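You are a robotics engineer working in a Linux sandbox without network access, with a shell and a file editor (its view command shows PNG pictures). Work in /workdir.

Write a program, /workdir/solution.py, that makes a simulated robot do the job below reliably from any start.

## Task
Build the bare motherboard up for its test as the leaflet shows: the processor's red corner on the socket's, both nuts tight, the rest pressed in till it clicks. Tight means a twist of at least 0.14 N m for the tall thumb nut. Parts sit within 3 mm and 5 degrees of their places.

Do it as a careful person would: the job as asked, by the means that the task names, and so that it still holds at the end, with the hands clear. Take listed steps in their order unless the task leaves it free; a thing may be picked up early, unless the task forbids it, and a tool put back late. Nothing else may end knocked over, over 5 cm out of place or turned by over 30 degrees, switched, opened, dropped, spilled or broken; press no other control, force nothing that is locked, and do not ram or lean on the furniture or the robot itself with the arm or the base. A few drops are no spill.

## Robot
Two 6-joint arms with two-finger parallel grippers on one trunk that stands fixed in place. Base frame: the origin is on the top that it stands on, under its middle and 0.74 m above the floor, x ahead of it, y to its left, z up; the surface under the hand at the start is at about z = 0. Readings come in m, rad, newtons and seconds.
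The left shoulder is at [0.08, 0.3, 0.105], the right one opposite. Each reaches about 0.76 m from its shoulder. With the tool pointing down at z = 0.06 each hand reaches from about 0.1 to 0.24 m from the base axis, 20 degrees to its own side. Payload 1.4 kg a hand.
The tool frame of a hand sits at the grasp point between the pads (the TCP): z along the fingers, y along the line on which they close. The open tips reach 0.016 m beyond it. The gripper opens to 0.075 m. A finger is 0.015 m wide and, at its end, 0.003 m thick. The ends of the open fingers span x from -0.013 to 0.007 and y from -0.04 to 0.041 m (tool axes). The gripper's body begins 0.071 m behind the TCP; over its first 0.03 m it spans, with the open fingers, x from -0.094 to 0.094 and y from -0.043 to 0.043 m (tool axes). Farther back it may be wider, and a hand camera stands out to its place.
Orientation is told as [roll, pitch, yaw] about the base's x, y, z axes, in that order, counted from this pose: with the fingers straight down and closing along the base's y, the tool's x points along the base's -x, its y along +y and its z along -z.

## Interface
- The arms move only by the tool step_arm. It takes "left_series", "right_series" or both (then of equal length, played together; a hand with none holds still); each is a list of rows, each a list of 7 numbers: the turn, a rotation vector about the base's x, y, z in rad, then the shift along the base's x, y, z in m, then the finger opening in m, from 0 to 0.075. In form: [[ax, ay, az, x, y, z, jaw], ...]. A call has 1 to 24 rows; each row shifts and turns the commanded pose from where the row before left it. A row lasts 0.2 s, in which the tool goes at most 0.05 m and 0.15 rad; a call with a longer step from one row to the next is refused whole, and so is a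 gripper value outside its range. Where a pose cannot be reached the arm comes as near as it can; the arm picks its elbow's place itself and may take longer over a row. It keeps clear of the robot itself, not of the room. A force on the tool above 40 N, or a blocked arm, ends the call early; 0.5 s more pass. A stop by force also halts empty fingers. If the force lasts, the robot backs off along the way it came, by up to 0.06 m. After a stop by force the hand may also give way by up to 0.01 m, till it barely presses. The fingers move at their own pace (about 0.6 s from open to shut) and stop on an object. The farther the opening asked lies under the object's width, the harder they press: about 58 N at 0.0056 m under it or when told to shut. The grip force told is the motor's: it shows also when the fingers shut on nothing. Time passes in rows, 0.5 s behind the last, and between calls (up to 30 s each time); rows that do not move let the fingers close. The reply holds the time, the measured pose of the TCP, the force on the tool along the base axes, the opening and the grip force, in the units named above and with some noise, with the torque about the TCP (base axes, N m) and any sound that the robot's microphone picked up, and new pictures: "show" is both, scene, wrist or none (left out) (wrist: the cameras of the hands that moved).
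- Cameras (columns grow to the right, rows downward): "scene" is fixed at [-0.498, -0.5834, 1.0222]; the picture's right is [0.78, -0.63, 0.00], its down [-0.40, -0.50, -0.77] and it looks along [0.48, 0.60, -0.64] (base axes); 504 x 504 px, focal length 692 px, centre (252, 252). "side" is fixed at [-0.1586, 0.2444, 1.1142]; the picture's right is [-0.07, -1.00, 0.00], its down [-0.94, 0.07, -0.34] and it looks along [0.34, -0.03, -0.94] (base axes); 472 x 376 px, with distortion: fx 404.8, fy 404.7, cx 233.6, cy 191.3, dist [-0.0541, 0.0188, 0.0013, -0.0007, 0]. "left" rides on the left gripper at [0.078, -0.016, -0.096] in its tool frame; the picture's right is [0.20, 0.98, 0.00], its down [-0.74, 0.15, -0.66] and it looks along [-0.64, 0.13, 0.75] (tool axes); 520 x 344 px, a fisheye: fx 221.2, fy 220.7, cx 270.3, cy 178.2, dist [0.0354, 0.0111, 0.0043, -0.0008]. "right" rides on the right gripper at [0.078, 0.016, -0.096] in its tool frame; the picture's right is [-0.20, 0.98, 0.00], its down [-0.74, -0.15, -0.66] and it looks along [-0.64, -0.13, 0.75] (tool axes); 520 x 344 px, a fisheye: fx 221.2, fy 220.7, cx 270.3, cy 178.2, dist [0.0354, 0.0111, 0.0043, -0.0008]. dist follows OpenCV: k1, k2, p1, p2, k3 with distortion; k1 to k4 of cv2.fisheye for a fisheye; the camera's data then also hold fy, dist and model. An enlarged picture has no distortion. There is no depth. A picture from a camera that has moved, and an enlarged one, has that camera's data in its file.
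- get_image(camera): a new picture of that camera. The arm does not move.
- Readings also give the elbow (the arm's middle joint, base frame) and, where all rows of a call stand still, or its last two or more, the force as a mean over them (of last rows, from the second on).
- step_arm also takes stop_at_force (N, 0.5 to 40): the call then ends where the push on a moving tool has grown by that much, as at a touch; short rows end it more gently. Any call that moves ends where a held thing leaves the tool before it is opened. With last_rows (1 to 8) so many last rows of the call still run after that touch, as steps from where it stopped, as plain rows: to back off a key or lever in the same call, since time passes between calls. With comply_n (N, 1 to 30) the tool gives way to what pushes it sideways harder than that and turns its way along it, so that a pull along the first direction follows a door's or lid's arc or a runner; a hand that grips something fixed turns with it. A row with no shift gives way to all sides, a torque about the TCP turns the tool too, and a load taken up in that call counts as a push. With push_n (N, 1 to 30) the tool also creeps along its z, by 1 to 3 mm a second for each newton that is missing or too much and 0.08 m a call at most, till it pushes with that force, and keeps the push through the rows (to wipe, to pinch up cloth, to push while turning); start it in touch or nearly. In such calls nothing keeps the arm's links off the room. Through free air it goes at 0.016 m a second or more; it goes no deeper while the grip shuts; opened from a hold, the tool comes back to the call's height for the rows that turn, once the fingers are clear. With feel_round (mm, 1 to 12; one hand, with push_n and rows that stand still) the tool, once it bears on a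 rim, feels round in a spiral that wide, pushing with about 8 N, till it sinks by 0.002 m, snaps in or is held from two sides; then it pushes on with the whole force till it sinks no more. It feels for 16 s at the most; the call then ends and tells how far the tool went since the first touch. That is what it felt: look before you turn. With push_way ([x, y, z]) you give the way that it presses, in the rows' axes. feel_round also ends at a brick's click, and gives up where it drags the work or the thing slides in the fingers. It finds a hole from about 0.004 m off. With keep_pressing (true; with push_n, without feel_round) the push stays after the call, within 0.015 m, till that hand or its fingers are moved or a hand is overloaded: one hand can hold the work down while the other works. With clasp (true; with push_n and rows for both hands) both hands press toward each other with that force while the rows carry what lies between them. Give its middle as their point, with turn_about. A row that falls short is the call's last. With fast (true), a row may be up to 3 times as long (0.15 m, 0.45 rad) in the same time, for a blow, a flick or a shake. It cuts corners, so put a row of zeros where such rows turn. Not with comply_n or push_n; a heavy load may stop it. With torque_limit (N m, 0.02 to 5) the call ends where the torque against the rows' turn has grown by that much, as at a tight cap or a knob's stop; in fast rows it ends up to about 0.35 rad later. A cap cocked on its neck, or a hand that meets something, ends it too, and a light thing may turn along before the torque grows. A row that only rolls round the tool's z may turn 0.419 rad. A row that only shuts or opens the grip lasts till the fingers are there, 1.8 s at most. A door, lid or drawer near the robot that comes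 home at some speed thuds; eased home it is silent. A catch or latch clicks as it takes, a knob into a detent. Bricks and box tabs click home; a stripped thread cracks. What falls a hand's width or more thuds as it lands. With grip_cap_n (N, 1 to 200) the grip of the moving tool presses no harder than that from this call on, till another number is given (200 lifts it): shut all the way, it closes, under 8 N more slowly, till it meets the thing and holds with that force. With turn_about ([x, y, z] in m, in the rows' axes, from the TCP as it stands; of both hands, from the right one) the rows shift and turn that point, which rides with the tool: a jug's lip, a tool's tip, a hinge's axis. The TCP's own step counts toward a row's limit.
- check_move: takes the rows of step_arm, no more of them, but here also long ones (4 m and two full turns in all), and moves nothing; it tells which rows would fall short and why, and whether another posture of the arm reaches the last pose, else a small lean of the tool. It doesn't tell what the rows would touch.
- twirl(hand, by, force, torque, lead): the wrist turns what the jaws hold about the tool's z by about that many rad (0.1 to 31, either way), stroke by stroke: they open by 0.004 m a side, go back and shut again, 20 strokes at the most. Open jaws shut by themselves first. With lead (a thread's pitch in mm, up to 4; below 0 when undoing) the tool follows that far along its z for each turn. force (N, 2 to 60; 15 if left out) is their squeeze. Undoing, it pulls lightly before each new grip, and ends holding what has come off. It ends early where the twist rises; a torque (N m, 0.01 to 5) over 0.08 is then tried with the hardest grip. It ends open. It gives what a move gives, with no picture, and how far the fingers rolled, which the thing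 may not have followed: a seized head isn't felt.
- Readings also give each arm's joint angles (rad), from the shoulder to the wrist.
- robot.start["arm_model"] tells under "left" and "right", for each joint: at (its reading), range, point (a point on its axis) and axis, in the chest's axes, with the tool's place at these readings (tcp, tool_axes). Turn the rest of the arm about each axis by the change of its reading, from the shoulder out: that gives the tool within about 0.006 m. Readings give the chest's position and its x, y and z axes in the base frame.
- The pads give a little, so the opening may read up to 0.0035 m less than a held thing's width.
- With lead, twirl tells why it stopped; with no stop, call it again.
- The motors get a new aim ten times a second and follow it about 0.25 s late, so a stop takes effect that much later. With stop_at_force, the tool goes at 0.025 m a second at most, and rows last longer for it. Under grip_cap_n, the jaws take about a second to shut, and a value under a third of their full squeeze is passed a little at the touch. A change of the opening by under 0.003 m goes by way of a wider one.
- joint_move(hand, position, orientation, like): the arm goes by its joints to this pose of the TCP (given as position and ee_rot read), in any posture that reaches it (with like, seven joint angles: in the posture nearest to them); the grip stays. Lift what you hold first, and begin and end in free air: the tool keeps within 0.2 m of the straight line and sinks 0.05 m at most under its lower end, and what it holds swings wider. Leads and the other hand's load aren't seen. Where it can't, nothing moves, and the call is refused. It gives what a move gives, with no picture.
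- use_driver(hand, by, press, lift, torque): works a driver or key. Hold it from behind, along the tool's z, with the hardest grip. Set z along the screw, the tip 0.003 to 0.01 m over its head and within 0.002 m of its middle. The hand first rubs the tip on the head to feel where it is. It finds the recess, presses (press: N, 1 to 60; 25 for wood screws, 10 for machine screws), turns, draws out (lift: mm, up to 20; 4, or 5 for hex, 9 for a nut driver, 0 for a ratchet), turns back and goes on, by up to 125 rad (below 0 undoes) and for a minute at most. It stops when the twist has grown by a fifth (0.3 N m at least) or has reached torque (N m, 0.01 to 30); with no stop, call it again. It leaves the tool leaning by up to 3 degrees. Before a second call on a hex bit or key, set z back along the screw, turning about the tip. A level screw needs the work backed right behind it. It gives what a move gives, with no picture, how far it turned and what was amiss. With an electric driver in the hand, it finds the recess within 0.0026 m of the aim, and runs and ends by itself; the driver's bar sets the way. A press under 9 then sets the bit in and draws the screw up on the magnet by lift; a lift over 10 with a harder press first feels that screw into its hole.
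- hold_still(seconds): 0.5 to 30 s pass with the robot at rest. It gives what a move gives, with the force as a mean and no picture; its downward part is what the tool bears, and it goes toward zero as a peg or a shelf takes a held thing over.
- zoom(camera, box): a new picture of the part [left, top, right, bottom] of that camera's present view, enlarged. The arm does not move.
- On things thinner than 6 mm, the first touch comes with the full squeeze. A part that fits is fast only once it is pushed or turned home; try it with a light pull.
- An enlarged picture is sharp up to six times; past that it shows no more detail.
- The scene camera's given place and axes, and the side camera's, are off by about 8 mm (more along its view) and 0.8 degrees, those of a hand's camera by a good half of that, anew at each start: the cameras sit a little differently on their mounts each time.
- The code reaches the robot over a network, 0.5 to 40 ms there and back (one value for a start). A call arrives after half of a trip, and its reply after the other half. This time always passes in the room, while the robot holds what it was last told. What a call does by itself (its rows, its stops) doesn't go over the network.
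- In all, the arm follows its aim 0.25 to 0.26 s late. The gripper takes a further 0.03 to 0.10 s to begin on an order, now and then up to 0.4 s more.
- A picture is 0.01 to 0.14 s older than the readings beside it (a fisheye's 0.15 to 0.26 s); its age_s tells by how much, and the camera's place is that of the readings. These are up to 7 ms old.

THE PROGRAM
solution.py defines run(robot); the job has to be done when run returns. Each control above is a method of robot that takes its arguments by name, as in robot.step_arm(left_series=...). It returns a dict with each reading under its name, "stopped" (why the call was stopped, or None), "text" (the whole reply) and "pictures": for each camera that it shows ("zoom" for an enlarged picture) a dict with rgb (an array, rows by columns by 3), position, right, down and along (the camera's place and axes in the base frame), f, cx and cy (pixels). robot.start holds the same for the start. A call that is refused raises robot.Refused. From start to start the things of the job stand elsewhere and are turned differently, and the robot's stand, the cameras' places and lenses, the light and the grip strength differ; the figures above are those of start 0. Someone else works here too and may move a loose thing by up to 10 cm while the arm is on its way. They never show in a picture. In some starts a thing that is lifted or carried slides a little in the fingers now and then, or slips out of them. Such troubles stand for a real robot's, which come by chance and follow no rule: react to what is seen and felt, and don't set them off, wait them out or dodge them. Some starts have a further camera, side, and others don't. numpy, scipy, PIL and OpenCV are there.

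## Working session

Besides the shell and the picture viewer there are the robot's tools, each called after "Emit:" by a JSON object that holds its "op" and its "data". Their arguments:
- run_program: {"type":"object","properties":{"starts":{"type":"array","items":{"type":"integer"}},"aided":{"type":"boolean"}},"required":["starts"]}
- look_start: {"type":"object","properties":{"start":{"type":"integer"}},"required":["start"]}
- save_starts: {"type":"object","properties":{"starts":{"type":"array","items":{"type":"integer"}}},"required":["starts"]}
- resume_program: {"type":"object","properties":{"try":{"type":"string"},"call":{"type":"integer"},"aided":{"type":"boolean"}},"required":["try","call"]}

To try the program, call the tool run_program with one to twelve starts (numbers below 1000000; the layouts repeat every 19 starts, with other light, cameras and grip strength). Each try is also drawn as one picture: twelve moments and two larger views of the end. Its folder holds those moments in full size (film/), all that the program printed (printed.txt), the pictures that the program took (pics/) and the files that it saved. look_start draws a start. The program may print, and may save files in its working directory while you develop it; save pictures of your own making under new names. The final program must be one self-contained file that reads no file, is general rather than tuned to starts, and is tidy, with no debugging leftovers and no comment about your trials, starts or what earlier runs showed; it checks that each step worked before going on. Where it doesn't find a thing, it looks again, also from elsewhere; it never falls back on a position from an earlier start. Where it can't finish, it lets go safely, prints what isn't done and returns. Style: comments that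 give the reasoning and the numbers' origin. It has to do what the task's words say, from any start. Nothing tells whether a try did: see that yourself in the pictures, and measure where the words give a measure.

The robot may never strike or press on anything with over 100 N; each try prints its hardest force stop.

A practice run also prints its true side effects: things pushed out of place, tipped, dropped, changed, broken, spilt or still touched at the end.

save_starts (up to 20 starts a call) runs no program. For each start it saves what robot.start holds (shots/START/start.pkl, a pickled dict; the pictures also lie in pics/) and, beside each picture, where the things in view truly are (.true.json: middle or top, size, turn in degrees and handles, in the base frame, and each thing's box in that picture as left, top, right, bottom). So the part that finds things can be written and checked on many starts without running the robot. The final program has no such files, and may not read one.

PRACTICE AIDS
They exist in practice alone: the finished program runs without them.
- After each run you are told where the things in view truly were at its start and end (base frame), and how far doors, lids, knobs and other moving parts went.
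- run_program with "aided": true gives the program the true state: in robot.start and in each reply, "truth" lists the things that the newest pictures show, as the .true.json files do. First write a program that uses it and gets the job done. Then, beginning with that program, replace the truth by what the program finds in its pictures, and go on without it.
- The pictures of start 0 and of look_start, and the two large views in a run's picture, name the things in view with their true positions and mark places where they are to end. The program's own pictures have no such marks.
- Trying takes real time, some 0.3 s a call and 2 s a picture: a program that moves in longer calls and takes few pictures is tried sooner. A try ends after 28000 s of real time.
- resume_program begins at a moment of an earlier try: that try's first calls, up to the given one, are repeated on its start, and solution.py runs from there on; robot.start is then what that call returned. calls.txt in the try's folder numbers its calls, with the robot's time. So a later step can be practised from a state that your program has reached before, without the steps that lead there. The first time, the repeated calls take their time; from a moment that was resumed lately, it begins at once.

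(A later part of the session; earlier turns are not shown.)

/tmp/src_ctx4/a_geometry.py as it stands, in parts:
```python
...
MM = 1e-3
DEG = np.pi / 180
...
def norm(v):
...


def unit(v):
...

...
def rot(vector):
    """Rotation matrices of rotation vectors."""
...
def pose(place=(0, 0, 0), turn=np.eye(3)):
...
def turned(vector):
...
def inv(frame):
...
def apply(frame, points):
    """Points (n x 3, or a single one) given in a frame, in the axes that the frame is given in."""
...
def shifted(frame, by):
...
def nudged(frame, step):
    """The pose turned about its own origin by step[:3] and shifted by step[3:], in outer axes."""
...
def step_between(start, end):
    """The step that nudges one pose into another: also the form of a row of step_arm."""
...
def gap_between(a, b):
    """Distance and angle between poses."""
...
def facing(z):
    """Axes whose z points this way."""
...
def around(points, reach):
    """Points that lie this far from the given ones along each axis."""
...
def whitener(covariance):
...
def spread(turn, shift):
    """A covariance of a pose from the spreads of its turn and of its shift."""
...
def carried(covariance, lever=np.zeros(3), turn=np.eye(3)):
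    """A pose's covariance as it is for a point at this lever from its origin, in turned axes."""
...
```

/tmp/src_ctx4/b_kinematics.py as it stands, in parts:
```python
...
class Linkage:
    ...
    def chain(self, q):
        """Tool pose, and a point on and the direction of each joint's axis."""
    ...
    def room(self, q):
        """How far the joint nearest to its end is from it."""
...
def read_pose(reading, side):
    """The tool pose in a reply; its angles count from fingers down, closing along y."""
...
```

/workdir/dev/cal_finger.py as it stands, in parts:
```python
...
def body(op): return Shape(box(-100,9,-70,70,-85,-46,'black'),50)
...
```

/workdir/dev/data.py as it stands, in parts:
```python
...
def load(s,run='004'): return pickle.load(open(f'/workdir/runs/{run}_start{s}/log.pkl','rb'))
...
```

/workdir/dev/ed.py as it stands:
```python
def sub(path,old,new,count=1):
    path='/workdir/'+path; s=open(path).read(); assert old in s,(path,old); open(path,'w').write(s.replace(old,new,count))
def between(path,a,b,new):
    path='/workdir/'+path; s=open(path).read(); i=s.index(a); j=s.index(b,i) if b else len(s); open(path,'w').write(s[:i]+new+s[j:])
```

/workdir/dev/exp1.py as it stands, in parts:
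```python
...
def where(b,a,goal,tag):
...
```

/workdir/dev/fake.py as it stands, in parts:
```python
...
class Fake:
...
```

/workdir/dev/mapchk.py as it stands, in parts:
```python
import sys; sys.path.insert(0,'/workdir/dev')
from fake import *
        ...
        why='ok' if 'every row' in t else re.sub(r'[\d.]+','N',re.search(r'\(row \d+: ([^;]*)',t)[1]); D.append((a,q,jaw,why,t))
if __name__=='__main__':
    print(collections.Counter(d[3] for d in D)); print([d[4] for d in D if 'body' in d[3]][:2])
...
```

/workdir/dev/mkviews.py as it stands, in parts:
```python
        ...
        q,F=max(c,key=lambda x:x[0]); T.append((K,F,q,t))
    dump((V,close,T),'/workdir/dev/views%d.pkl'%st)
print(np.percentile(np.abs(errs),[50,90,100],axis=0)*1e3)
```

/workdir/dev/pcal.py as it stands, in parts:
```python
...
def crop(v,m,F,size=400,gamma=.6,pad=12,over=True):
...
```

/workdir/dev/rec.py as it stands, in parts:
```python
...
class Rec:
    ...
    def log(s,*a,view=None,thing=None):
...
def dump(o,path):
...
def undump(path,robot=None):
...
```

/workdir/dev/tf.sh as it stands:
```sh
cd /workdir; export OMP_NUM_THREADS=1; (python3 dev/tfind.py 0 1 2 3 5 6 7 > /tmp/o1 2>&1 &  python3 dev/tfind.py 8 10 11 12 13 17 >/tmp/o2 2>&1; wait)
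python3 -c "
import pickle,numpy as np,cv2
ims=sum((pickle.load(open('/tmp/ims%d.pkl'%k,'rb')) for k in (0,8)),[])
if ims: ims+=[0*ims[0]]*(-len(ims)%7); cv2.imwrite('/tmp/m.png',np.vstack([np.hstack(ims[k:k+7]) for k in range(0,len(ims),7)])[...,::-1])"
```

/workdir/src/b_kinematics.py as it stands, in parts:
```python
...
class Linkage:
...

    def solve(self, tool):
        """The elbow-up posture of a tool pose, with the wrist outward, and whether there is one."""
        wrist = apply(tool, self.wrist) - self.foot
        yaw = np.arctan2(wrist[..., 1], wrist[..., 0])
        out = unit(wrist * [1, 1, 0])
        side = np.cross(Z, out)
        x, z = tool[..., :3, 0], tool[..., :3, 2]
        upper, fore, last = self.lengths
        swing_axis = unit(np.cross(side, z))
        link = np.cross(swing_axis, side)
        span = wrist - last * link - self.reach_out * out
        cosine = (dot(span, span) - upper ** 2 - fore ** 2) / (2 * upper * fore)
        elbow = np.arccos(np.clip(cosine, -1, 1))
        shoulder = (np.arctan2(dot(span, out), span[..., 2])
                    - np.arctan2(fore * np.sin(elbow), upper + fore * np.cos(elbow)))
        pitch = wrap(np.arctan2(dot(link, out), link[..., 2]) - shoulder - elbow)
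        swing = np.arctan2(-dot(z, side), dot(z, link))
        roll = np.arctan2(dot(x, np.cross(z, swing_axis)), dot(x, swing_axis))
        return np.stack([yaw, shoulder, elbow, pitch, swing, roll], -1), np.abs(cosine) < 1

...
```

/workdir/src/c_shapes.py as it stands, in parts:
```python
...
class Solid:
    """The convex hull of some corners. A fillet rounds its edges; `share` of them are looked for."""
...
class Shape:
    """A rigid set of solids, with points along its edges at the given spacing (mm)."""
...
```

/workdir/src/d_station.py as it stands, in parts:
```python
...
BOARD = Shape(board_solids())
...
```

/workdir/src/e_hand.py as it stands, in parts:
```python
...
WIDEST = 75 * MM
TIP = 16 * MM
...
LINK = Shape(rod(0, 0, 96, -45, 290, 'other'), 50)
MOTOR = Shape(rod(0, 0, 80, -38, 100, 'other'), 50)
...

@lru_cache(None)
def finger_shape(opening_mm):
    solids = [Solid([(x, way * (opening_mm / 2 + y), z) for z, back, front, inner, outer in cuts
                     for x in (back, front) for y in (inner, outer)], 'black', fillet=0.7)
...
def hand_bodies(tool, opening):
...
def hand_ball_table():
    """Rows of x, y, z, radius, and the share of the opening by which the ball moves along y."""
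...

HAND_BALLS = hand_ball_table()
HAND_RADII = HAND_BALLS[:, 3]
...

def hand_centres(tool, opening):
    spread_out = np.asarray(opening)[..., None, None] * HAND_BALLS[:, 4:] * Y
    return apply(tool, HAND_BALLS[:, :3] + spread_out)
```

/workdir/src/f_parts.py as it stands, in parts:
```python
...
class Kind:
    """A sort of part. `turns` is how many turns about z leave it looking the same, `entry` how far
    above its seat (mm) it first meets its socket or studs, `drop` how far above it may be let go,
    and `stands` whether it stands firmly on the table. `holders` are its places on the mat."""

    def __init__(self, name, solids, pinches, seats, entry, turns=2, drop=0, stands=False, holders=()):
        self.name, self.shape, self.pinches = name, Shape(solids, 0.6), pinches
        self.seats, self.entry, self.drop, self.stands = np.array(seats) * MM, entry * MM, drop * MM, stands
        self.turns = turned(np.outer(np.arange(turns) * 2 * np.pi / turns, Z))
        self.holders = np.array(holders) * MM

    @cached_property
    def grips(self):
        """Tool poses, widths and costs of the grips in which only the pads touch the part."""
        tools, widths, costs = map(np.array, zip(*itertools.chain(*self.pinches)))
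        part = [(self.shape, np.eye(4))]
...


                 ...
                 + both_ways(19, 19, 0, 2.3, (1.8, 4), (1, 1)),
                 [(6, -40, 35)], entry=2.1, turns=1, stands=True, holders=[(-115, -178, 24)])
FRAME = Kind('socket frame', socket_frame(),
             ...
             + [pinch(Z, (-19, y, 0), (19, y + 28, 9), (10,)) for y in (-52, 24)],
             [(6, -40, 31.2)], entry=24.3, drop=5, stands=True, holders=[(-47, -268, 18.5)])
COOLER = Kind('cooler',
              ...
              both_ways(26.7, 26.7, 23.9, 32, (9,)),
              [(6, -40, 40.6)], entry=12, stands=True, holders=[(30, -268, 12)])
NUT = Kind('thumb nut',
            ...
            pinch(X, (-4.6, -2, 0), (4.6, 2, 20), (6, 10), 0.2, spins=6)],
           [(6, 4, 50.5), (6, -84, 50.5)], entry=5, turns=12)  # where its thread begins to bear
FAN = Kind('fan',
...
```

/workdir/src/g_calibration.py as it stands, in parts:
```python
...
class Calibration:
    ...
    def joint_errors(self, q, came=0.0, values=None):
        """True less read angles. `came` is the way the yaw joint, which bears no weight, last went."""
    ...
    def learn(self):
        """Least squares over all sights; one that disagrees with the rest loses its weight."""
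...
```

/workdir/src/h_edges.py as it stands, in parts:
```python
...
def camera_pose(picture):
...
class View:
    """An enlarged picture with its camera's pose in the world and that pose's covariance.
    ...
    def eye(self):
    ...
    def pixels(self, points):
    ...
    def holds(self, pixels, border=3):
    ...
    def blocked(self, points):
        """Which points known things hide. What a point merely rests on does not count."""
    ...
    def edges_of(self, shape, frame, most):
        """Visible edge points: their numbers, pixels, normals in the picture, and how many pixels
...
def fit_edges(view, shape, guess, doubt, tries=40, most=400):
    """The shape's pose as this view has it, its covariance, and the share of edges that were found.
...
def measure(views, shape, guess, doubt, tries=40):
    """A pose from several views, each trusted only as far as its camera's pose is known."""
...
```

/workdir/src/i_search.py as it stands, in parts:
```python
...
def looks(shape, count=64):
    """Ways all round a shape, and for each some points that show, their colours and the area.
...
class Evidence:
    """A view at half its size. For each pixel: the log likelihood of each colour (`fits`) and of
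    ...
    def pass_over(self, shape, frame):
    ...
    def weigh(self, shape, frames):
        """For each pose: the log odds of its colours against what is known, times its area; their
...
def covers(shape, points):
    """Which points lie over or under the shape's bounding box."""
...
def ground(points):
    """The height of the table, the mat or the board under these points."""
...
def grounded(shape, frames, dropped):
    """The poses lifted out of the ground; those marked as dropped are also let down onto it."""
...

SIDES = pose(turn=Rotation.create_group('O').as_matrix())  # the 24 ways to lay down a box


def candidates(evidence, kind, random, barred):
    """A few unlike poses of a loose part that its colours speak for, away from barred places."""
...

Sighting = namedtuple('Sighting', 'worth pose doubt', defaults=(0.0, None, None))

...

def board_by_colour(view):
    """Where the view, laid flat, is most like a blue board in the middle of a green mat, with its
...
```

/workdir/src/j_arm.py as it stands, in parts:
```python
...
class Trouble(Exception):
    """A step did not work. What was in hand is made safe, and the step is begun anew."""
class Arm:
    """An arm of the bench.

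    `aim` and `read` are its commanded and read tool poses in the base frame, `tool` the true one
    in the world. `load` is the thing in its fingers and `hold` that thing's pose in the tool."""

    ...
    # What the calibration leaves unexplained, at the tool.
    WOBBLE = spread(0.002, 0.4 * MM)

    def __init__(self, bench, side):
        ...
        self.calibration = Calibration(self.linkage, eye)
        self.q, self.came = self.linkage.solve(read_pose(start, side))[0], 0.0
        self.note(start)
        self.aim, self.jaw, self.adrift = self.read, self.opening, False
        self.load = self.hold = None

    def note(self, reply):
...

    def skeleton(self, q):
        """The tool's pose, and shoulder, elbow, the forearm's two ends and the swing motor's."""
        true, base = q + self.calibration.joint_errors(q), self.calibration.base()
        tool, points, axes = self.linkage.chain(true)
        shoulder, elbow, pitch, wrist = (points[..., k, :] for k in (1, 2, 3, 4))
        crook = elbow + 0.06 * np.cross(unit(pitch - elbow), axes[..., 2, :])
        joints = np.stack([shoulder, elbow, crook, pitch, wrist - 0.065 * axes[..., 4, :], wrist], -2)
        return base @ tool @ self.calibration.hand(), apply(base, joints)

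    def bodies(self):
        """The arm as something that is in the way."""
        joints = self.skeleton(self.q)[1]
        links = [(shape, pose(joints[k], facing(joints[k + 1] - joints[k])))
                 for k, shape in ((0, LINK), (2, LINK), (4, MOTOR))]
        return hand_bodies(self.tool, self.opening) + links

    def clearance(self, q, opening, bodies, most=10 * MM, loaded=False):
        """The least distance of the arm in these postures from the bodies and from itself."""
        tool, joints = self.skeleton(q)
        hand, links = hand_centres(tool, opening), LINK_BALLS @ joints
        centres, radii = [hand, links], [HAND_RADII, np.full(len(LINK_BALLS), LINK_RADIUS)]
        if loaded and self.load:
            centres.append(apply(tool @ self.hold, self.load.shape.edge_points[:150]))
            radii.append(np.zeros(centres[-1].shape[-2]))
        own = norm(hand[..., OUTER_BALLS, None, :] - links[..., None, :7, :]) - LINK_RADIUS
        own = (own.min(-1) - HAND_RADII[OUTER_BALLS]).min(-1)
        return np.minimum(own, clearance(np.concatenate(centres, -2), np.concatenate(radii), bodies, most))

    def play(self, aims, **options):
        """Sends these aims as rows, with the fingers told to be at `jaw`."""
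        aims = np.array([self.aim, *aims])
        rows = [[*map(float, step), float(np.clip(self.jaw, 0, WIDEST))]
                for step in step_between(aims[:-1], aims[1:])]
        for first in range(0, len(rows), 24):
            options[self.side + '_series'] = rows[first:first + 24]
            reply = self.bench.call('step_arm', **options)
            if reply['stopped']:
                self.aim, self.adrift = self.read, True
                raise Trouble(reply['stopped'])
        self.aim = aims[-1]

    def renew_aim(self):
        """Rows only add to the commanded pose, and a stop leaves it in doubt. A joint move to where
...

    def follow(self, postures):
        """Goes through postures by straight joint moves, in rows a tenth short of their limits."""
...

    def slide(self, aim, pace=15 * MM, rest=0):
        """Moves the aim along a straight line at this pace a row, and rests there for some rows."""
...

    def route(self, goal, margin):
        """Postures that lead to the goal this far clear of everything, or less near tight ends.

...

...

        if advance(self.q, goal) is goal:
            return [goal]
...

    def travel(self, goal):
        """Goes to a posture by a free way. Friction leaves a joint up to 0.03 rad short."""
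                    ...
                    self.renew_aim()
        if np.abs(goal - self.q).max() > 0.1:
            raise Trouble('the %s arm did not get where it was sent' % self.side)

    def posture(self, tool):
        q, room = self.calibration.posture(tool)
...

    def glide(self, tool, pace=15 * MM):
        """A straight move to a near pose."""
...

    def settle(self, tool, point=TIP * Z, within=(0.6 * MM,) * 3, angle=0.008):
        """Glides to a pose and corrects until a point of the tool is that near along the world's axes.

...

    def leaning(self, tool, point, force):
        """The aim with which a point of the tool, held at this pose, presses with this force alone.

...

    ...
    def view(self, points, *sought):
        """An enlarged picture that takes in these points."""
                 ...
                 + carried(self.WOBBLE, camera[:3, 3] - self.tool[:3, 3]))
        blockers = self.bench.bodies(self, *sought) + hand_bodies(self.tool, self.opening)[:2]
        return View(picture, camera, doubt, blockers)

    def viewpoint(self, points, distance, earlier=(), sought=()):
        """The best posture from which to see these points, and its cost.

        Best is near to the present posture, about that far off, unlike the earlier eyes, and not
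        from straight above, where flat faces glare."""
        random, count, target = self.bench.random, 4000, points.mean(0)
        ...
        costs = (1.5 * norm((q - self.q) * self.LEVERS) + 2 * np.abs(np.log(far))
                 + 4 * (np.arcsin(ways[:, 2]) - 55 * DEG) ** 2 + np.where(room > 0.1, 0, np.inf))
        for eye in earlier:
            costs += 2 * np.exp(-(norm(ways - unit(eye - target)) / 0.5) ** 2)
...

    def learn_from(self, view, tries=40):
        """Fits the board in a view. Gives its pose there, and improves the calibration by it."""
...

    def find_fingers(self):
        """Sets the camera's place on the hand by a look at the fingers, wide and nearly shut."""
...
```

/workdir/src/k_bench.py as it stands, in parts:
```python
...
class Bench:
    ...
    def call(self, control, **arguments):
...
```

```bash
cd /workdir; cp -r src /tmp/src_ctx6; cat > /tmp/e1.py <<'EOF'
import sys; sys.path.insert(0,'/workdir/dev')
from ed import *
sub('src/b_kinematics.py','''    def solve(self, tool):''','''    def skeleton(self, q):
        """The tool's pose, and shoulder, elbow, the forearm's two ends and the swing motor's."""
        tool, points, axes = self.chain(q)
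        shoulder, elbow, pitch, wrist = (points[..., k, :] for k in (1, 2, 3, 4))
        crook = elbow + 0.06 * np.cross(unit(pitch - elbow), axes[..., 2, :])
        return tool, np.stack([shoulder, elbow, crook, pitch, wrist - 0.065 * axes[..., 4, :], wrist], -2)

    def solve(self, tool):''')
between('src/e_hand.py','MAST = ','\n\n@lru_cache','''MAST = Shape(rod(0, 0, 100, 0, 40, 'other') + rod(0, 0, 84, 40, 85, 'other')
             + [Solid([(x + a, b, z) for x, z in ((0, 85), (-110, 400)) for a in (-25, 25) for b in (-25, 25)],
                      'other')], 50)
''')
between('src/e_hand.py','HAND_BALLS = hand_ball_table()','def hand_centres','''def along_arm(*places):
    """Points along the arm, as mixes of the six points of its skeleton."""
    return np.maximum(1 - np.abs(np.subtract.outer(places, range(6))), 0)


HAND_BALLS = hand_ball_table()
HAND_RADII = HAND_BALLS[:, 3]
OUTER_BALLS = [0, 1, -5, -4]  # the fingertips and the camera, which may meet their own arm
LINK_BALLS = along_arm(0.55, 0.8, 1, 2, 2.25, 2.5, 2.75, 3, 4, 4.5)
LINK_RADIUS = 42 * MM
# The robot keeps clear of itself by coarser shapes. These balls foretell most of what it refuses.
GUARD_HAND = np.array([(x, y, -58, 26) for x in (-71, -8) for y in (-39, 39)]
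                      + [(75, 0, -105, 25), (-44, 0, -140, 34), (0, 0, -5, 20)]) * MM
GUARD_MAST = np.array([(0, 0, 15, 45), (0, 0, 60, 38)]
                      + [(-9 - 10 * k, 0, 100 + 30 * k, 27) for k in range(8)]) * MM
GUARD_LINKS = along_arm(0, 0.2, 0.4, 0.6, 0.8, 1, 2, 2.25, 2.5)


def guard_gap(linkage, q):
    """How far the hand is from where the robot would stop it: at its own arm, its foot or the mast."""
    tool, joints = linkage.skeleton(q)
    hand = apply(tool, GUARD_HAND[:, :3])[..., None, :]
    stand = np.r_[GUARD_MAST, [[*(linkage.foot - 0.05 * Z), 0.05]]]
    gaps = np.concatenate([norm(hand - (GUARD_LINKS @ joints)[..., None, :, :]) - LINK_RADIUS,
                           norm(hand - stand[:, :3]) - stand[:, 3]], -1)
    return (gaps.min(-1) - GUARD_HAND[:, 3]).min(-1)


''')
sub('src/f_parts.py','''    and `stands` whether it stands firmly on the table. `holders` are its places on the mat."""

    def __init__(self, name, solids, pinches, seats, entry, turns=2, drop=0, stands=False, holders=()):
        self.name, self.shape, self.pinches = name, Shape(solids, 0.6), pinches
        self.seats, self.entry, self.drop, self.stands = np.array(seats) * MM, entry * MM, drop * MM, stands
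''','''    `stands` whether it stands firmly on the table and `clicks` whether it latches in its seat.
    `holders` are its places on the mat."""

    def __init__(self, name, solids, pinches, seats, entry, turns=2, drop=0, stands=False, clicks=True,
                 holders=()):
        self.name, self.shape, self.pinches = name, Shape(solids, 0.6), pinches
        self.seats, self.entry, self.drop = pose(np.array(seats) * MM), entry * MM, drop * MM
        self.stands, self.clicks = stands, clicks
''')
sub('src/f_parts.py',"entry=2.1, turns=1, stands=True, holders","entry=2.1, turns=1, stands=True, clicks=False,\n                 holders")
sub('src/f_parts.py',"drop=5, stands=True, holders","drop=5, stands=True, clicks=False, holders")
sub('src/f_parts.py',"entry=12, stands=True, holders","entry=12, stands=True, clicks=False, holders")
sub('src/f_parts.py',"[(6, 4, 50.5), (6, -84, 50.5)], entry=5, turns=12)  # where its thread begins to bear","[(6, 4, 50.5), (6, -84, 50.5)],  # where its thread begins to bear\n           entry=5, turns=12, clicks=False)")
open('/workdir/src/h_edges.py','a').write('''

def anchor(view, tries=40):
    """Corrects the view's camera by the board in it, if that shows well."""
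    seen = fit_edges(view, BOARD, np.eye(4), carried(view.doubt, -view.eye), tries, 700)[0]
    # Fitted again under a wide doubt, the pose owes nothing to what was expected.
    for _ in range(2):
        seen, left, quality = fit_edges(view, BOARD, seen, carried(spread(0.01, 3 * MM), -view.eye), 40, 700)
    if quality > 0.62:
        view.camera = inv(seen) @ view.camera
        view.doubt = carried(2 * left, view.eye)
    return quality > 0.62
''')

f='src/j_arm.py'
sub(f,"WOBBLE = spread(0.002, 0.4 * MM)","""WOBBLE = spread(0.0015, 0.35 * MM)
    # The joints that move the hand across the arm's plane, and those that move it within.
    GROUPS = np.array([(1, 0, 0, 0, 1, 1), (0, 1, 1, 1, 0, 0)])""")
sub(f,"""        self.q, self.came = self.linkage.solve(read_pose(start, side))[0], 0.0
""","""        self.first_q = self.linkage.solve(read_pose(start, side))[0]
        self.q, self.came = self.first_q, 0.0
""")
sub(f,"self.load = self.hold = None","self.load = self.hold = self.grasp = self.width = None")
sub(f,"`hold` that thing's pose in the tool.\"\"\"","`hold` that thing's pose in the tool as\n    last measured; `grasp` is that pose and `width` the opening as they were when the fingers shut.\"\"\"")
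between(f,"    def skeleton(self, q):","    def renew_aim",'''    def skeleton(self, q):
        """The linkage's skeleton as it truly is in the world."""
        tool, joints = self.linkage.skeleton(q + self.calibration.joint_errors(q))
        base = self.calibration.base()
        return base @ tool @ self.calibration.hand(), apply(base, joints)

    def bodies(self, q):
        """The arm as something that is in the way: its links, then fingers, palm and wrist."""
        tool, joints = self.skeleton(q)
        links = [(shape, pose(joints[k], facing(joints[k + 1] - joints[k])))
                 for k, shape in ((0, LINK), (2, LINK), (4, MOTOR))]
        return links + hand_bodies(tool, self.opening)

    def clearance(self, q, opening, bodies, most=10 * MM, loaded=False):
        """The least distance of the arm in these postures from the bodies and from itself."""
        tool, joints = self.skeleton(q)
        centres, radii, outer = hand_centres(tool, opening), HAND_RADII, np.mod(OUTER_BALLS, len(HAND_RADII))
        if loaded and self.load:
            points = self.load.shape.edge_points[:150]
            centres = np.concatenate([centres, apply(tool @ self.hold, points)], -2)
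            radii, outer = np.r_[radii, np.zeros(len(points))], np.r_[outer, len(radii) + np.arange(30)]
        links = LINK_BALLS @ joints
        own = norm(centres[..., outer, None, :] - links[..., None, :7, :]).min(-1) - radii[outer]
        others = clearance(np.concatenate([centres, links], -2), np.r_[radii, [LINK_RADIUS] * len(LINK_BALLS)],
                           bodies, most)
        return np.minimum(own.min(-1) - LINK_RADIUS, others)

    def rows(self, aims):
        """The rows that lead through these aims, with the fingers told to be at `jaw`."""
        aims = np.array([self.aim, *aims])
        return {self.side + '_series': [[*map(float, step), float(np.clip(self.jaw, 0, WIDEST))]
                                        for step in step_between(aims[:-1], aims[1:])]}

    def play(self, aims, **options):
        for first in range(0, len(aims), 24):
            some = aims[first:first + 24]
            stopped = self.bench.call('step_arm', **self.rows(some), **options)['stopped']
            self.aim = self.read if stopped else some[-1]
            if stopped:
                self.adrift = True
                raise Trouble(stopped)

''')
between(f,"    def follow(self, postures):","    def slide(",'''    def aims_through(self, postures):
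        """Aims along straight joint moves, in steps a tenth short of the limits of a row."""
        aims = []
        for start, end in zip([self.linkage.solve(self.aim)[0], *postures], postures):
            for count in itertools.count(1):
                tools = self.linkage.tool(np.linspace(start, end, count + 1))
                shift, turn = gap_between(tools[:-1], tools[1:])
                if shift.max() < 0.045 and turn.max() < 0.135:
                    break
            # A short last row lets the lagging arm catch up before it turns a corner.
            aims += [*tools[1:-1], self.linkage.tool(end + (start - end) * 0.2 / count), tools[-1]]
        return np.array(aims)

    def allows(self, postures):
        """Whether the robot would let the arm go this way. It is asked only where that is in doubt."""
        aims = self.aims_through(postures)
        if guard_gap(self.linkage, self.linkage.solve(aims)[0]).min() > 40 * MM:
            return True
        try:
            reply = self.bench.robot.check_move(**self.rows(aims[::-1 - len(aims) // 24][::-1]))
        except self.bench.robot.Refused:
            return False
        return 'fall short' not in reply['text']

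''')
between(f,"    def route(self, goal, margin):","        if advance(self.q, goal) is goal",'''    def route(self, goal, margin, guard):
        """Postures that lead to the goal by this margin clear of everything and with this guard gap,
        or with less near tight ends.

        Two trees of straight moves grow from the ends, toward random postures, till they meet."""
        bodies, ends = self.bench.bodies(self) + self.bench.unseen, np.array([self.q, goal])
        opening = self.opening if self.load else max(self.opening, self.jaw)

        def freedom(q):
            return np.c_[self.clearance(q, opening, bodies, margin, True) / margin, guard_gap(self.linkage, q) / guard]

        tight = freedom(ends) - 1 * MM / margin

        def advance(a, b):
            q = np.linspace(a, b, int(np.abs(a - b) @ self.LEVERS / margin) + 2)
            away = norm((q[:, None] - ends) * self.LEVERS)[..., None]
            wanted = np.minimum((tight + 0.1 * away / margin).min(1), 1)
            for first in range(0, len(q), 12):
                free = (freedom(q[first:first + 12]) >= wanted[first:first + 12]).all(1)
                if not free.all():
                    return q[max(first + np.argmin(free) - 2, 0)]
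            return b

''')
between(f,"    def travel(self, goal):","        if np.abs(goal - self.q).max() > 0.1:",'''    def way_to(self, goal):
        """The widest route that the robot allows, or else one that it will follow as near as it can."""
        ways = []
        for margin, guard in ((15, 25), (15, 45), (7, 25), (7, 45), (4, 15)):
            way = self.route(goal, margin * MM, guard * MM)
            if way and self.allows(way):
                return way
            ways += [way] if way else []
        self.bench.log('NO ALLOWED WAY', len(ways), self.q * 1e3, goal * 1e3)
        if not ways:
            raise Trouble('the %s arm finds no free way' % self.side)
        return ways[0]

    def travel(self, goal):
        """Goes to a posture by a free way. Friction leaves a joint up to 0.03 rad short."""
        for allowed in (0.03, 0.05, 0.05):
            if np.abs(goal - self.q).max() > allowed:
                self.play(self.aims_through(self.way_to(goal)))
                if self.adrift or np.abs(goal - self.q).max() > 0.05:
                    self.bench.log('AGAIN', (goal - self.q) * 1e3)
                    self.renew_aim()
''')
sub(f,"    def posture(self, tool):",'''    def park(self):
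        self.travel(self.RESTING)

    def posture(self, tool):''')
between(f,"    def settle(","    def leaning(",'''    def shift(self, by, pace=15 * MM):
        """Moves the aim as it stands, corrections and all, along a vector of the world."""
        here, there = self.linkage.tool(self.calibration.posture(shifted(self.tool, np.outer((0, 1), by)))[0])
        self.slide(nudged(self.aim, step_between(here, there)), pace)

    def settle(self, tool, sideways, upright, angle, point=TIP * Z):
        """Glides to a pose and corrects till a point of the tool is that near (mm). Tells if it is.

        The joints stick and slip by some thousandths of a radian, so each correction is a new
        throw: joints that are about right are left alone, and the demands ease a little each time."""
        def miss(at):
            off = (apply(at, point) - apply(tool, point)) / MM
            return np.max([norm(off[..., :2]) / sideways, np.abs(off[..., 2]) / upright,
                           gap_between(at, tool)[1] / angle], 0)

        self.glide(tool, 8 * MM)
        wanted = aimed = self.posture(tool)
        for tries in range(20):
            if miss(self.tool) < 1 + tries / 10:
                return True
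            errors = (wanted - self.calibration.posture(self.tool)[0]) * self.GROUPS
            shares = miss(self.calibration.tool(wanted - errors))
            aimed = aimed + errors[shares >= min(0.6, shares.max())].sum(0)
            if norm((aimed - wanted) * self.LEVERS) > 12 * MM:
                break
            self.slide(self.linkage.tool(aimed))
        self.bench.log('UNSETTLED', tries, step_between(tool, self.tool) / MM)
        self.glide(tool)
        return False

''')
sub(f,"""        blockers = self.bench.bodies(self, *sought) + hand_bodies(self.tool, self.opening)[:2]
""","""        blockers = self.bench.bodies(self, *sought) + self.bodies(self.q)[:1] + hand_bodies(self.tool, self.opening)[:2]
        if self.load and self.load not in sought:
            blockers.append((self.load.shape, self.load.pose))
""")
sub(f,"def viewpoint(self, points, distance, earlier=(), sought=()):","def viewpoint(self, points, distance, earlier=(), sought=(), slope=55 * DEG):")
sub(f,"""unlike the earlier eyes, and not
        from straight above, where flat faces glare.""","""unlike the earlier eyes, and at
        about that slope: from straight above, flat faces glare.""")
sub(f,"""                 + 4 * (np.arcsin(ways[:, 2]) - 55 * DEG) ** 2 + np.where(room > 0.1, 0, np.inf))
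""","""                 + 4 * (np.arcsin(ways[:, 2]) - slope) ** 2)
        costs[(room < 0.1) | (guard_gap(self.linkage, q) < 35 * MM)] = np.inf
""")
between(f,"    def learn_from(","    def find_fingers",'''    def learn_from(self, view):
        """Improves the calibration by an anchored view. Gives the board's pose as the arm then has it."""
        doubt = view.doubt + carried(self.WOBBLE, view.eye - self.tool[:3, 3])
        self.calibration.sights.append((self.q, self.came, view.camera, whitener(doubt)))
        self.calibration.learn()
        self.tool = self.calibration.tool(self.q, self.came)
        return self.tool @ self.calibration.eye @ inv(view.camera)

''')
EOF
python3 /tmp/e1.py; cat > /tmp/t5.py <<'EOF'
import sys; sys.path.insert(0,'/workdir/dev')
from fake import *
from k_bench import *
b=Bench(Fake(1)); a=b.arms[0]; L=a.linkage
print(L.tool(a.RESTING)[:3,3]*1e3, guard_gap(L,a.RESTING)*1e3,guard_gap(L,a.q)*1e3, L.low*100,L.high*100)
for r in (.12,.16,.2,.25,.3,.4):
    T=pose(L.foot*[1,1,0]+[r,0,.06],rot(np.outer(np.arange(8)*np.pi/4,Z))@np.diag([-1.,1,-1])); q,ok=L.solve(T); print(r,guard_gap(L,q)*1e3,L.room(q)*100)
EOF
python3 /tmp/t5.py
```

```text
[313.7214 300.     261.1962] 109.94415750998846 88.65956110565271 [-301.9346 -153.6008   25.     -129.5682 -140.     -205.9496] [258.3164 205.9372 281.4284 177.6098 140.     205.9484]
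0.12 [-19.8232  16.7637  -4.4042 -36.8073 -17.6656 -36.8073  -4.4042  16.7637] [  39.4239   37.4889   31.0622    4.0087 -108.2097    4.0075   31.0622   37.4889]
0.16 [10.6057 48.2055 34.5907 -1.4115 12.3335 -1.4115 34.5907 48.2055] [  45.1835   44.0134   39.7826   -5.9775 -108.2097   -5.9787   39.7826   44.0134]
0.2 [42.0313 77.1699 74.1198 37.1137 48.5049 37.1137 74.1198 77.1699] [  47.796    47.3717   45.2624  -11.4475 -108.2097  -11.4487   45.2624   47.3717]
0.25 [ 82.0369 115.0124 122.8235  86.2559  96.2355  86.2559 122.8235 115.0124] [  47.3332   47.7651   48.0128  -15.547  -108.2097  -15.5482   48.0128   47.7651]
0.3 [111.4178 120.7667 122.1514 122.8351 122.8449 122.8351 122.1514 120.7667] [  43.2187   44.4717   46.842   -18.1475 -108.2097  -18.1487   46.842    44.4717]
0.4 [100.962  109.2302 114.1337 117.8666 119.1285 117.8666 114.1337 109.2302] [  22.5228   26.1917   33.6606  -21.2537 -108.2097  -21.2548   33.6606   26.1917]
```

```bash
cd /workdir; cat > /tmp/e2.py <<'EOF'
import sys; sys.path.insert(0,'/workdir/dev')
from ed import *
f='src/i_search.py'
sub(f,"# the 24 ways to lay down a box\n","""# the 24 ways to lay down a box
SPINS = turned(np.outer(np.arange(8) * np.pi / 4, Z))
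""")
between(f,"Sighting = namedtuple","def board_by_colour",'''# A sighting's merit ranks it among others; its quality is the share of its edges that were found.
Sighting = namedtuple('Sighting', 'merit quality pose doubt', defaults=(-np.inf, 0.0, None, None))


def best_of(sightings):
    return max(sightings, key=lambda sighting: sighting.merit, default=Sighting())


def sight(evidence, shape, guess, doubt):
    """Measures a guessed pose in the sharpest views, and tells how edges and colours bear it out."""
    shown = np.array([each.weigh(shape, guess[None])[2, 0] for each in evidence])
    if shown.sum() < 0.4:
        return Sighting()
    sharp = shown * [each.view.f / norm(each.view.eye - guess[:3, 3]) for each in evidence]
    views = [evidence[k].view for k in np.argsort(-sharp)[:4] if sharp[k] > 0.4 * sharp.max()]
    frame, left, qualities = measure(views, shape, guess, carried(doubt, -guess[:3, :3] @ shape.middle))
    _, likeness, shown = sum(each.weigh(shape, frame[None])[:, 0] for each in evidence)
    # A plain underside fits wherever the top does, so it counts how many edges a pose explains.
    edges = np.mean([len(view.edges_of(shape, frame, 9999)[0]) for view in views]) / len(shape.edge_points)
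    merit = ((qualities.mean() - 0.45) * np.sqrt(edges / 0.4) + 0.3 * likeness / (shown + 0.01)
             + 0.06 * (frame[2, 2] > 0.8) - 0.15 * max(1.5 - shown, 0))
    return Sighting(merit, qualities.mean(), frame, left)


def seek(evidence, kind, random, expected=None):
    """The best sighting of a loose part. Look-alikes are passed over, one place after another."""
    shape, barred = kind.shape, []
    best = Sighting() if expected is None else sight(evidence, shape, expected, spread(0.1, 3.5 * MM))
    while len(barred) < (5 if best.merit < 0.33 else 1):
        guesses = candidates(evidence, kind, random, barred)
        if not guesses:
            break
        best = best_of([best] + [sight(evidence, shape, guess, spread(0.1, 2 * MM)) for guess in guesses])
        barred.append(apply(guesses[0], shape.middle))
    if best.pose is None:
        return best
    # A tongue or a fin tells one side from another only once the rest of the part is in place.
    guesses = best.pose @ pose(shape.middle) @ np.r_[SPINS, SPINS[::2] @ turned(np.pi * X)] @ pose(-shape.middle)
    return best_of([best] + [sight(evidence, shape, guess, spread(0.1, 0.7 * MM)) for guess in guesses])


''')
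EOF
python3 /tmp/e2.py; cat > dev/tfind.py <<'EOF'
import sys; sys.path.insert(0,'/workdir/dev')
from rec import *
from i_search import *
from pcal import crop
np.set_printoptions(precision=2,suppress=True,linewidth=170)
def err(K,F,T):
    c=[(norm(apply(F,K.shape.middle)-t['at'])/MM,gap_between(F@K.turns,G)[1].min()/DEG,q) for k,G,q,t in T if k is K]
    return min(c) if c else (-1,-1,-1)
if __name__=='__main__':
  ims=[]
  for st in map(int,sys.argv[1:]):
    V,close,T=undump('/workdir/dev/views%d.pkl'%st); t0=time.time(); E=[Evidence(v) for v in V]; t1=time.time(); rng=np.random.default_rng(0); out=[]; found=[]
    left=[K for K in sorted(KINDS,key=lambda k:(k is BUTTON,-looks(k.shape)[3].mean())) for _ in K.seats]
    def rep(K,s,tag='',E=E):
        e=err(K,s.pose,T); bad=e[0]>2.5 or e[1]>20; F=s.pose
        if (bad and not (tag=='H' and s.quality<.5)) or (not bad and (s.quality<.65 or s.merit<0.05)): out.append('%s%s q%.2f m%.2f'%(tag,K.name[:4],s.quality,s.merit)+(' %.0fmm %.0f° r%.1f!!'%e if bad else ''))
        if bad and tag!='H':
            e=max(E,key=lambda e:e.weigh(K.shape,F[None])[0,0]); im=crop(e.view,K.shape,F,200,pad=20); cv2.putText(im,'%s%d %s'%(tag,st,K.name[:4]),(0,12),0,.4,(255,0,0)); ims.append(im)
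    def known(K,F):
        found.append((K,F))
        for x in E: x.pass_over(K.shape,F)
    for K in KINDS:
        for h in K.holders:
            s=best_of(sight(E,K.shape,g,spread(.02,.0007)) for g in pose(h)@SPINS[::2])
            if s.pose is None: continue
            rep(K,s,'H')
            if s.quality>.6: left.remove(K); known(K,s.pose)
    for K in left:
            s=seek(E,K,rng); F=s.pose
            if F is None: out.append(K.name+' NONE'); continue
            rep(K,s); known(K,F)
    t2=time.time()
    for (n,v1),(_,v2) in zip(close[::2],close[1::2]):
        c=[(K,F) for K,F in found if n.startswith(K.name)]
        K,F=min(c,key=lambda x:norm(v1.pixels(x[1][:3,3])-260))
        for v in (v1,v2): v.blockers+=[(k.shape,f) for k,f in found if f is not F]
        C=[Evidence(v1),Evidence(v2)]; s=seek(C,K,rng,F)
        if s.pose is None: out.append('C'+K.name+' NONE')
        else: rep(K,s,'C',C)
    print(st,'%.0f %.0f %.0f'%(t1-t0,t2-t1,time.time()-t2),'; '.join(out))
  pickle.dump(ims,open('/tmp/ims%s.pkl'%sys.argv[1],'wb'))
EOF
time bash dev/tf.sh; cat /tmp/o1 /tmp/o2
```

```text
0 2 22 6 Ccool q0.68 m-0.03 6mm 9° r0.9!!
1 2 24 7 Cproc q0.80 m0.10 3mm 3° r0.9!!; Ccool q0.62 m-0.05
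2 2 26 4 squa q0.73 m0.32 3mm 7° r0.7!!
3 2 20 1 thum q0.91 m0.23 3mm 6° r0.8!!
5 2 29 3 long q0.87 m0.45 3mm 0° r0.9!!; squa q0.89 m0.48 3mm 9° r0.9!!; star q0.90 m0.38 1mm 89° r0.9!!; Ccool q0.75 m-0.01 5mm 12° r0.9!!
6 2 27 6 long q0.60 m0.07
7 2 21 0 
8 2 31 8 Ccool q0.77 m0.10 4mm 2° r0.9!!
10 2 24 5 netw q0.92 m0.11 3mm 1° r0.9!!
11 2 22 0 
12 2 31 1 thum q0.91 m0.16 4mm 8° r0.9!!; buzz q0.75 m0.09 0mm 34° r0.7!!
13 2 21 0 
17 2 24 11 long q0.78 m0.26 1mm 180° r0.9!!; Ccool q0.80 m0.17 5mm 4° r0.9!!; Cmemo q0.84 m0.03 7mm 2° r0.9!!
real	3m32.392s
user	6m37.902s
sys	0m0.773s
```

View /tmp/m.png

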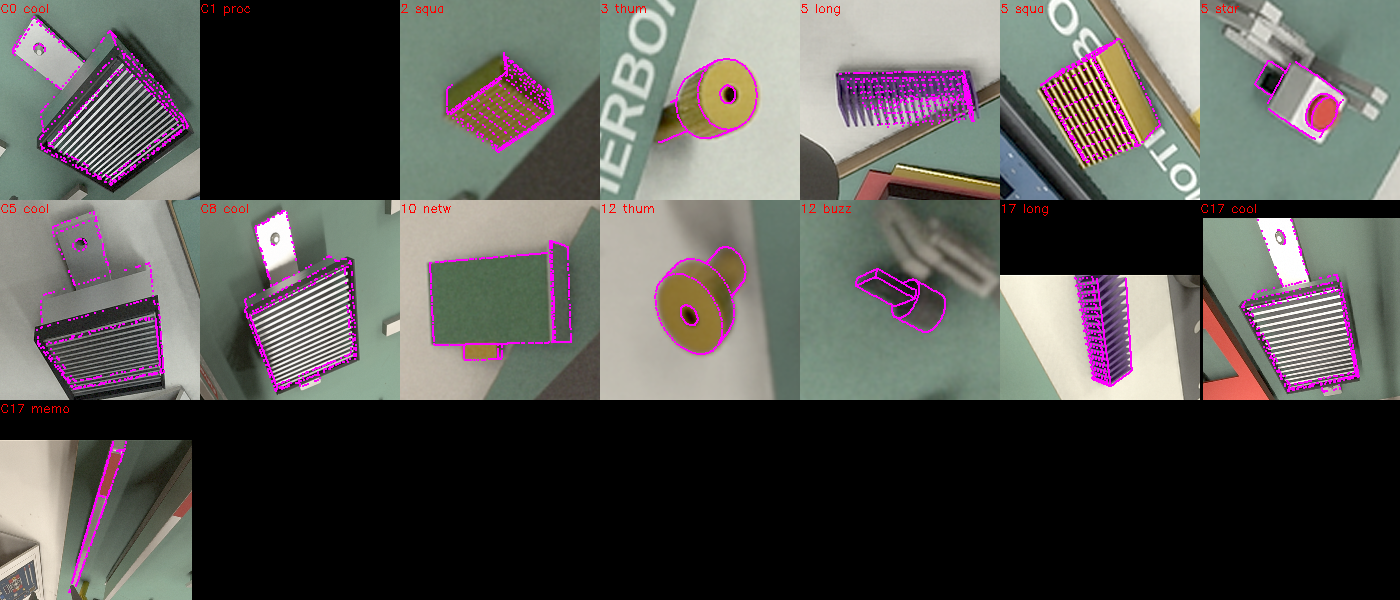

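```bash
cd /workdir; cat > /tmp/e2.py <<'EOF'
import sys; sys.path.insert(0,'/workdir/dev')
from ed import *
f='src/i_search.py'
between(f,"def seek(","def board_by_colour",'''def levelled(shape, frame):
    """The pose laid on its nearest side, on the ground."""
    up = np.r_[frame[:3, :3].T, -frame[:3, :3].T]
    level = nudged(frame @ pose(shape.middle), np.r_[np.cross(up[np.argmax(up[:, 2])], Z), 0, 0, 0])
    return grounded(shape, level[None] @ pose(-shape.middle), True)[0]


def seek(evidence, kind, random, expected=None):
    """The best sighting of a loose part. Look-alikes are passed over, one place after another."""
    shape, barred, best = kind.shape, [], Sighting()

    def bettered(guesses, turn, shift):
        return best_of([best] + [sight(evidence, shape, guess, spread(turn, shift * MM)) for guess in guesses])

    def varied(changes):
        return best.pose @ pose(shape.middle) @ changes @ pose(-shape.middle)

    if expected is not None:
        best = bettered([expected], 0.02, 0.7)
    while len(barred) < (5 if best.merit < 0.33 and expected is None else 1):
        guesses = candidates(evidence, kind, random, barred)
        if not guesses:
            break
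        best = bettered(guesses, 0.1, 2)
        barred.append(apply(guesses[0], shape.middle))
    if best.pose is not None:
        # Fins and slits catch a fit a little beside the truth, so it is begun anew from all round.
        best = bettered(varied(nudged(np.eye(4), np.c_[np.zeros((6, 3)), around(np.zeros(3), 3 * MM)])), 0.05, 1)
        best = bettered([levelled(shape, best.pose)], np.array([0.01, 0.01, 0.05]), np.array([1.5, 1.5, 0.3]))
        # A tongue tells one side from another only once the rest of the part is in place.
        best = bettered(varied(np.r_[SPINS, SPINS[::2] @ turned(np.pi * X)]), 0.1, 0.7)
    return best


''')
EOF
python3 /tmp/e2.py; sed -i 's/im=crop(e.view,K.shape,F,200,pad=20)/im=crop(e.view,K.shape,F,200,pad=20)/' dev/tfind.py; (bash dev/tf.sh >/dev/null 2>&1 &); cat > src/k_bench.py <<'EOF'
from j_arm import *


# ---------------------------------------------------------------------------------------------
# The bench: the robot, and what is known of the things on the table
# ---------------------------------------------------------------------------------------------

class Thing:
    """One part: its pose and that pose's covariance, where known."""

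    def __init__(self, kind):
        self.kind, self.shape, self.name = kind, kind.shape, kind.name
        self.pose = self.doubt = None

    @property
    def middle(self):
        return apply(self.pose, self.shape.middle)

    def points(self, reach=0.0):
        return around(apply(self.pose, self.shape.edge_points[:40]), reach)


class Bench:
    """`base` is the robot's base frame in the world, `clicks` how many have been heard so far, and
    `unseen` the room that the arms keep out of while a part may be anywhere."""

    def __init__(self, robot):
        self.robot, self.random = robot, np.random.default_rng(0)
        self.arms = [Arm(self, side) for side in ('left', 'right')]
        self.things = [Thing(kind) for kind in KINDS for _ in kind.seats]
        self.base, self.still, self.clicks = np.eye(4), True, 0
        self.unseen = [(UNSEEN, np.eye(4))]
        self.log = getattr(robot, 'log', None)  # DEV

    def other(self, arm):
        return self.arms[arm is self.arms[0]]

    def holder(self, thing):
        return next((arm for arm in self.arms if arm.load is thing), None)

    def call(self, control, **arguments):
        reply = getattr(self.robot, control)(**arguments)
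        for arm in self.arms:
            arm.note(reply)
            if arm.load:
                arm.load.pose = arm.tool @ arm.hold
        self.still = control == 'hold_still'
        self.clicks += bool(re.search('heard:.*(snap|click)', reply['text']))
        return reply

    def wait(self):
        """A hand's picture is a quarter of a second old, so the arm must have stood that long."""
        if not self.still:
            self.call('hold_still', seconds=0.5)

    def zoom(self, camera, first, last):
        """The enlarged picture between two corners, in pixels from the camera's centre."""
        lens = self.robot.start['pictures'][camera]
        centre, size = np.array([lens['cx'], lens['cy']]), np.array(lens['rgb'].shape[1::-1])
        half = np.clip((last - first) / 2, size[0] / 16, size / 2)
        middle = np.clip(centre + (first + last) / 2, half, size - half)
        box = [int(edge) for edge in np.r_[middle - half, middle + half]]
        return self.robot.zoom(camera=camera, box=box)['pictures']['zoom']

    def bodies(self, *without):
        """The (shape, pose) of everything known, but for these things, and these arms with their loads."""
        without += tuple(arm.load for arm in self.arms if arm in without)
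        bodies = STATION + [(MAST, self.base)]
        for arm in self.arms:
            bodies.append((FOOT, self.base @ pose(arm.linkage.foot)))
            bodies += [] if arm in without else arm.bodies(arm.q)
        return bodies + [(thing.shape, thing.pose) for thing in self.things
                         if thing.pose is not None and thing not in without]

    def find_board(self):
        """Sets the world frame roughly, by the colours in the first picture that shows the board."""
        best = np.eye(4), 0.0
        for camera in (None, 'scene', 'left', 'right'):
            picture = self.zoom(camera, -170, 170) if camera else self.robot.start['pictures']['scene']
            best = max(best, board_by_colour(View(picture, camera_pose(picture), None)), key=lambda find: find[1])
            if best[1] > 0.35:
                break
        if best[1] < 0.15:
            raise Trouble('no camera shows the board')
        self.base = inv(best[0])
        for arm in self.arms:
            arm.calibration.told_base = self.base
            arm.tool = arm.calibration.tool(arm.q)

    def calibrate(self, arm):
        """Looks at the board from one side after another, till the arm's errors are known."""
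        corners, eyes, sights = BOARD.edge_points[:60], [], arm.calibration.sights
        self.other(arm).park()
        for _ in range(18):
            q = arm.viewpoint(corners, 0.23, eyes)[0]
            if q is None:
                continue
            arm.travel(q)
            view = arm.view(corners if sights else around(corners, 0.05))
            eyes.append(view.eye)
            found = anchor(view, 40 if len(sights) > 2 else 300)
            if not found and not sights:
                rough = board_by_colour(view)[0]
                view.camera = inv(rough) @ view.camera
                found = norm(rough[:3, 3]) < 0.1 and anchor(view, 300)
            self.log('sight', arm.side, found, view=view, thing=(BOARD, np.eye(4)))
            if found:
                arm.learn_from(view)
            if len(sights) >= 10:
                return
        raise Trouble('the %s hand does not see the board well' % arm.side)

    def place_stand(self):
        """The readings are true in the first postures, so the hands' places then give the stand's."""
        read, true = (np.array([getattr(arm, model).tool(arm.first_q)[:3, 3] * [1, 1, 0] for arm in self.arms])
                      for model in ('linkage', 'calibration'))
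        a, b = read[0] - read[1], true[0] - true[1]
        turn = rot(Z * np.arctan2(np.cross(a, b)[2], a @ b))
        self.base = pose(true.mean(0) - turn @ read.mean(0), turn)

    def places(self, arm):
        """Points over the free table that are nearer to this arm than to the other."""
        places = np.array(list(itertools.product(np.arange(-270, 241, 30), np.arange(-420, 461, 30), [20]))) * MM
        fixed = [body for body in self.bodies(*self.arms) if body[0] in (SURROUNDINGS, MAST, FOOT)]
        places = places[clearance(places[:, None], 0.0, fixed) > 0]
        places[covers(BOARD, places), 2] += PCB_TOP * MM
        own, other = (norm(places - apply(self.base, a.linkage.foot)) for a in (arm, self.other(arm)))
        return places[own < other]

    def survey(self, arm, places):
        """Views in which each of these places shows from two sides, at a millimetre a pixel."""
        wanted, views, shown = np.ones(len(places)), [], []
        patches = norm(places[:, None] - places) < 0.13
        while (patches @ wanted).max(initial=0) > 3:
            gains = patches @ wanted
            patch = patches[np.argmax(np.sqrt(gains) - 10 * norm(places - arm.tool[:3, 3]) - 99 * (gains <= 3))]
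            patch = patch & (wanted > 0.1 * wanted[patch].max())
            earlier = [view.eye for view, mask in zip(views, shown) if mask[patch].mean() > 0.3]
            self.other(arm).park()
            q = arm.viewpoint(places[patch], 0.27, earlier)[0]
            wanted[patch] *= 0.6
            if q is None:
                continue
            arm.travel(q)
            view = arm.view(around(places[patch], 0.08))
            mask = (view.holds(view.pixels(places), 20) & ~view.blocked(places)
                    & (norm(places - view.eye) < 1.3 * MM * view.f))
            wanted[mask] *= np.where(patch, 0.33, 0.2)[mask]
            views.append(view)
            shown.append(mask)
            self.log('survey', arm.side, patch.sum(), mask.sum(), view.f, view=view)
        return views

    def search(self, things, middle=np.zeros(3), reach=np.inf):
        """Surveys the table this far round a point, and seeks these things in the views."""
        for arm in self.arms:
            arm.park()
        for thing in things:
            thing.pose = None
        self.unseen, evidence = [(UNSEEN, np.eye(4))], []
        for arm in self.arms:
            places = self.places(arm)
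            evidence += map(Evidence, self.survey(arm, places[norm((places - middle)[:, :2]) < reach]))
        self.unseen = []

        def accept(thing, sighting, least):
            self.log('found', thing.name, sighting.quality, sighting.merit, at=(thing, sighting.pose))
            if sighting.quality > least:
                thing.pose, thing.doubt = sighting.pose, sighting.doubt
                for each in evidence:
                    each.pass_over(thing.shape, thing.pose)

        for thing in things:
            for place in thing.kind.holders:
                if thing.pose is None and all(norm(frame[:3, 3] - place) > 0.01 for _, frame in self.bodies()):
                    accept(thing, best_of(sight(evidence, thing.shape, guess, spread(0.02, 0.7 * MM))
                                          for guess in pose(place) @ SPINS[::2]), 0.6)
        # A small part can look like a bit of a large one, and the white button like many things.
        for thing in sorted(things, key=lambda thing: (thing.kind is BUTTON, -looks(thing.shape)[3].mean())):
            if thing.pose is None and evidence:
                accept(thing, seek(evidence, thing.kind, self.random), 0.5)

    def close_views(self, thing):
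        """Close views of a thing, from one side after another: first two, then three, then four."""
        evidence = []
        for _ in range(4):
            eyes = [each.view.eye for each in evidence]
            choices = [arm.viewpoint(thing.points(), 0.12 + thing.shape.radius, eyes, [thing], 45 * DEG) + (arm,)
                       for arm in self.arms]
            q, _, arm = min(choices, key=lambda choice: choice[1])
            if q is None:
                continue
            self.other(arm).park()
            arm.travel(q)
            view = arm.view(around(thing.middle, 1.2 * thing.shape.radius + 20 * MM), thing)
            if covers(BOARD, thing.middle):
                wide = arm.view(around(thing.middle, 0.09))
                if anchor(wide):
                    view.camera, view.doubt = wide.camera, wide.doubt
            evidence.append(Evidence(view))
            if len(evidence) > 1:
                yield evidence

    def inspect(self, thing):
        """Measures a loose thing from near by. Tells whether it is there."""
        sighting, evidence = Sighting(), []
        for evidence in self.close_views(thing):
            sighting = seek(evidence, thing.kind, self.random, thing.pose)
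            if not 0.45 < sighting.quality < 0.75:
                break
        for each in evidence:  # DEV
            self.log('inspect', thing.name, sighting.quality, sighting.merit, at=(thing, sighting.pose), view=each.view)
        if sighting.quality > 0.55:
            thing.pose, thing.doubt = sighting.pose, sighting.doubt
        return sighting.quality > 0.55

    def locate(self, thing):
        """Finds a loose thing where it was, or as far off as someone may have moved it, or anywhere."""
        last = None if thing.pose is None else thing.middle
        if last is not None and self.inspect(thing):
            return
        for area in ([] if last is None else [(last, 0.15)]) + [(), ()]:
            self.search([thing], *area)
            if thing.pose is not None and self.inspect(thing):
                return
        raise Trouble('it is nowhere to be seen')
EOF
```

```text
(no output)
```

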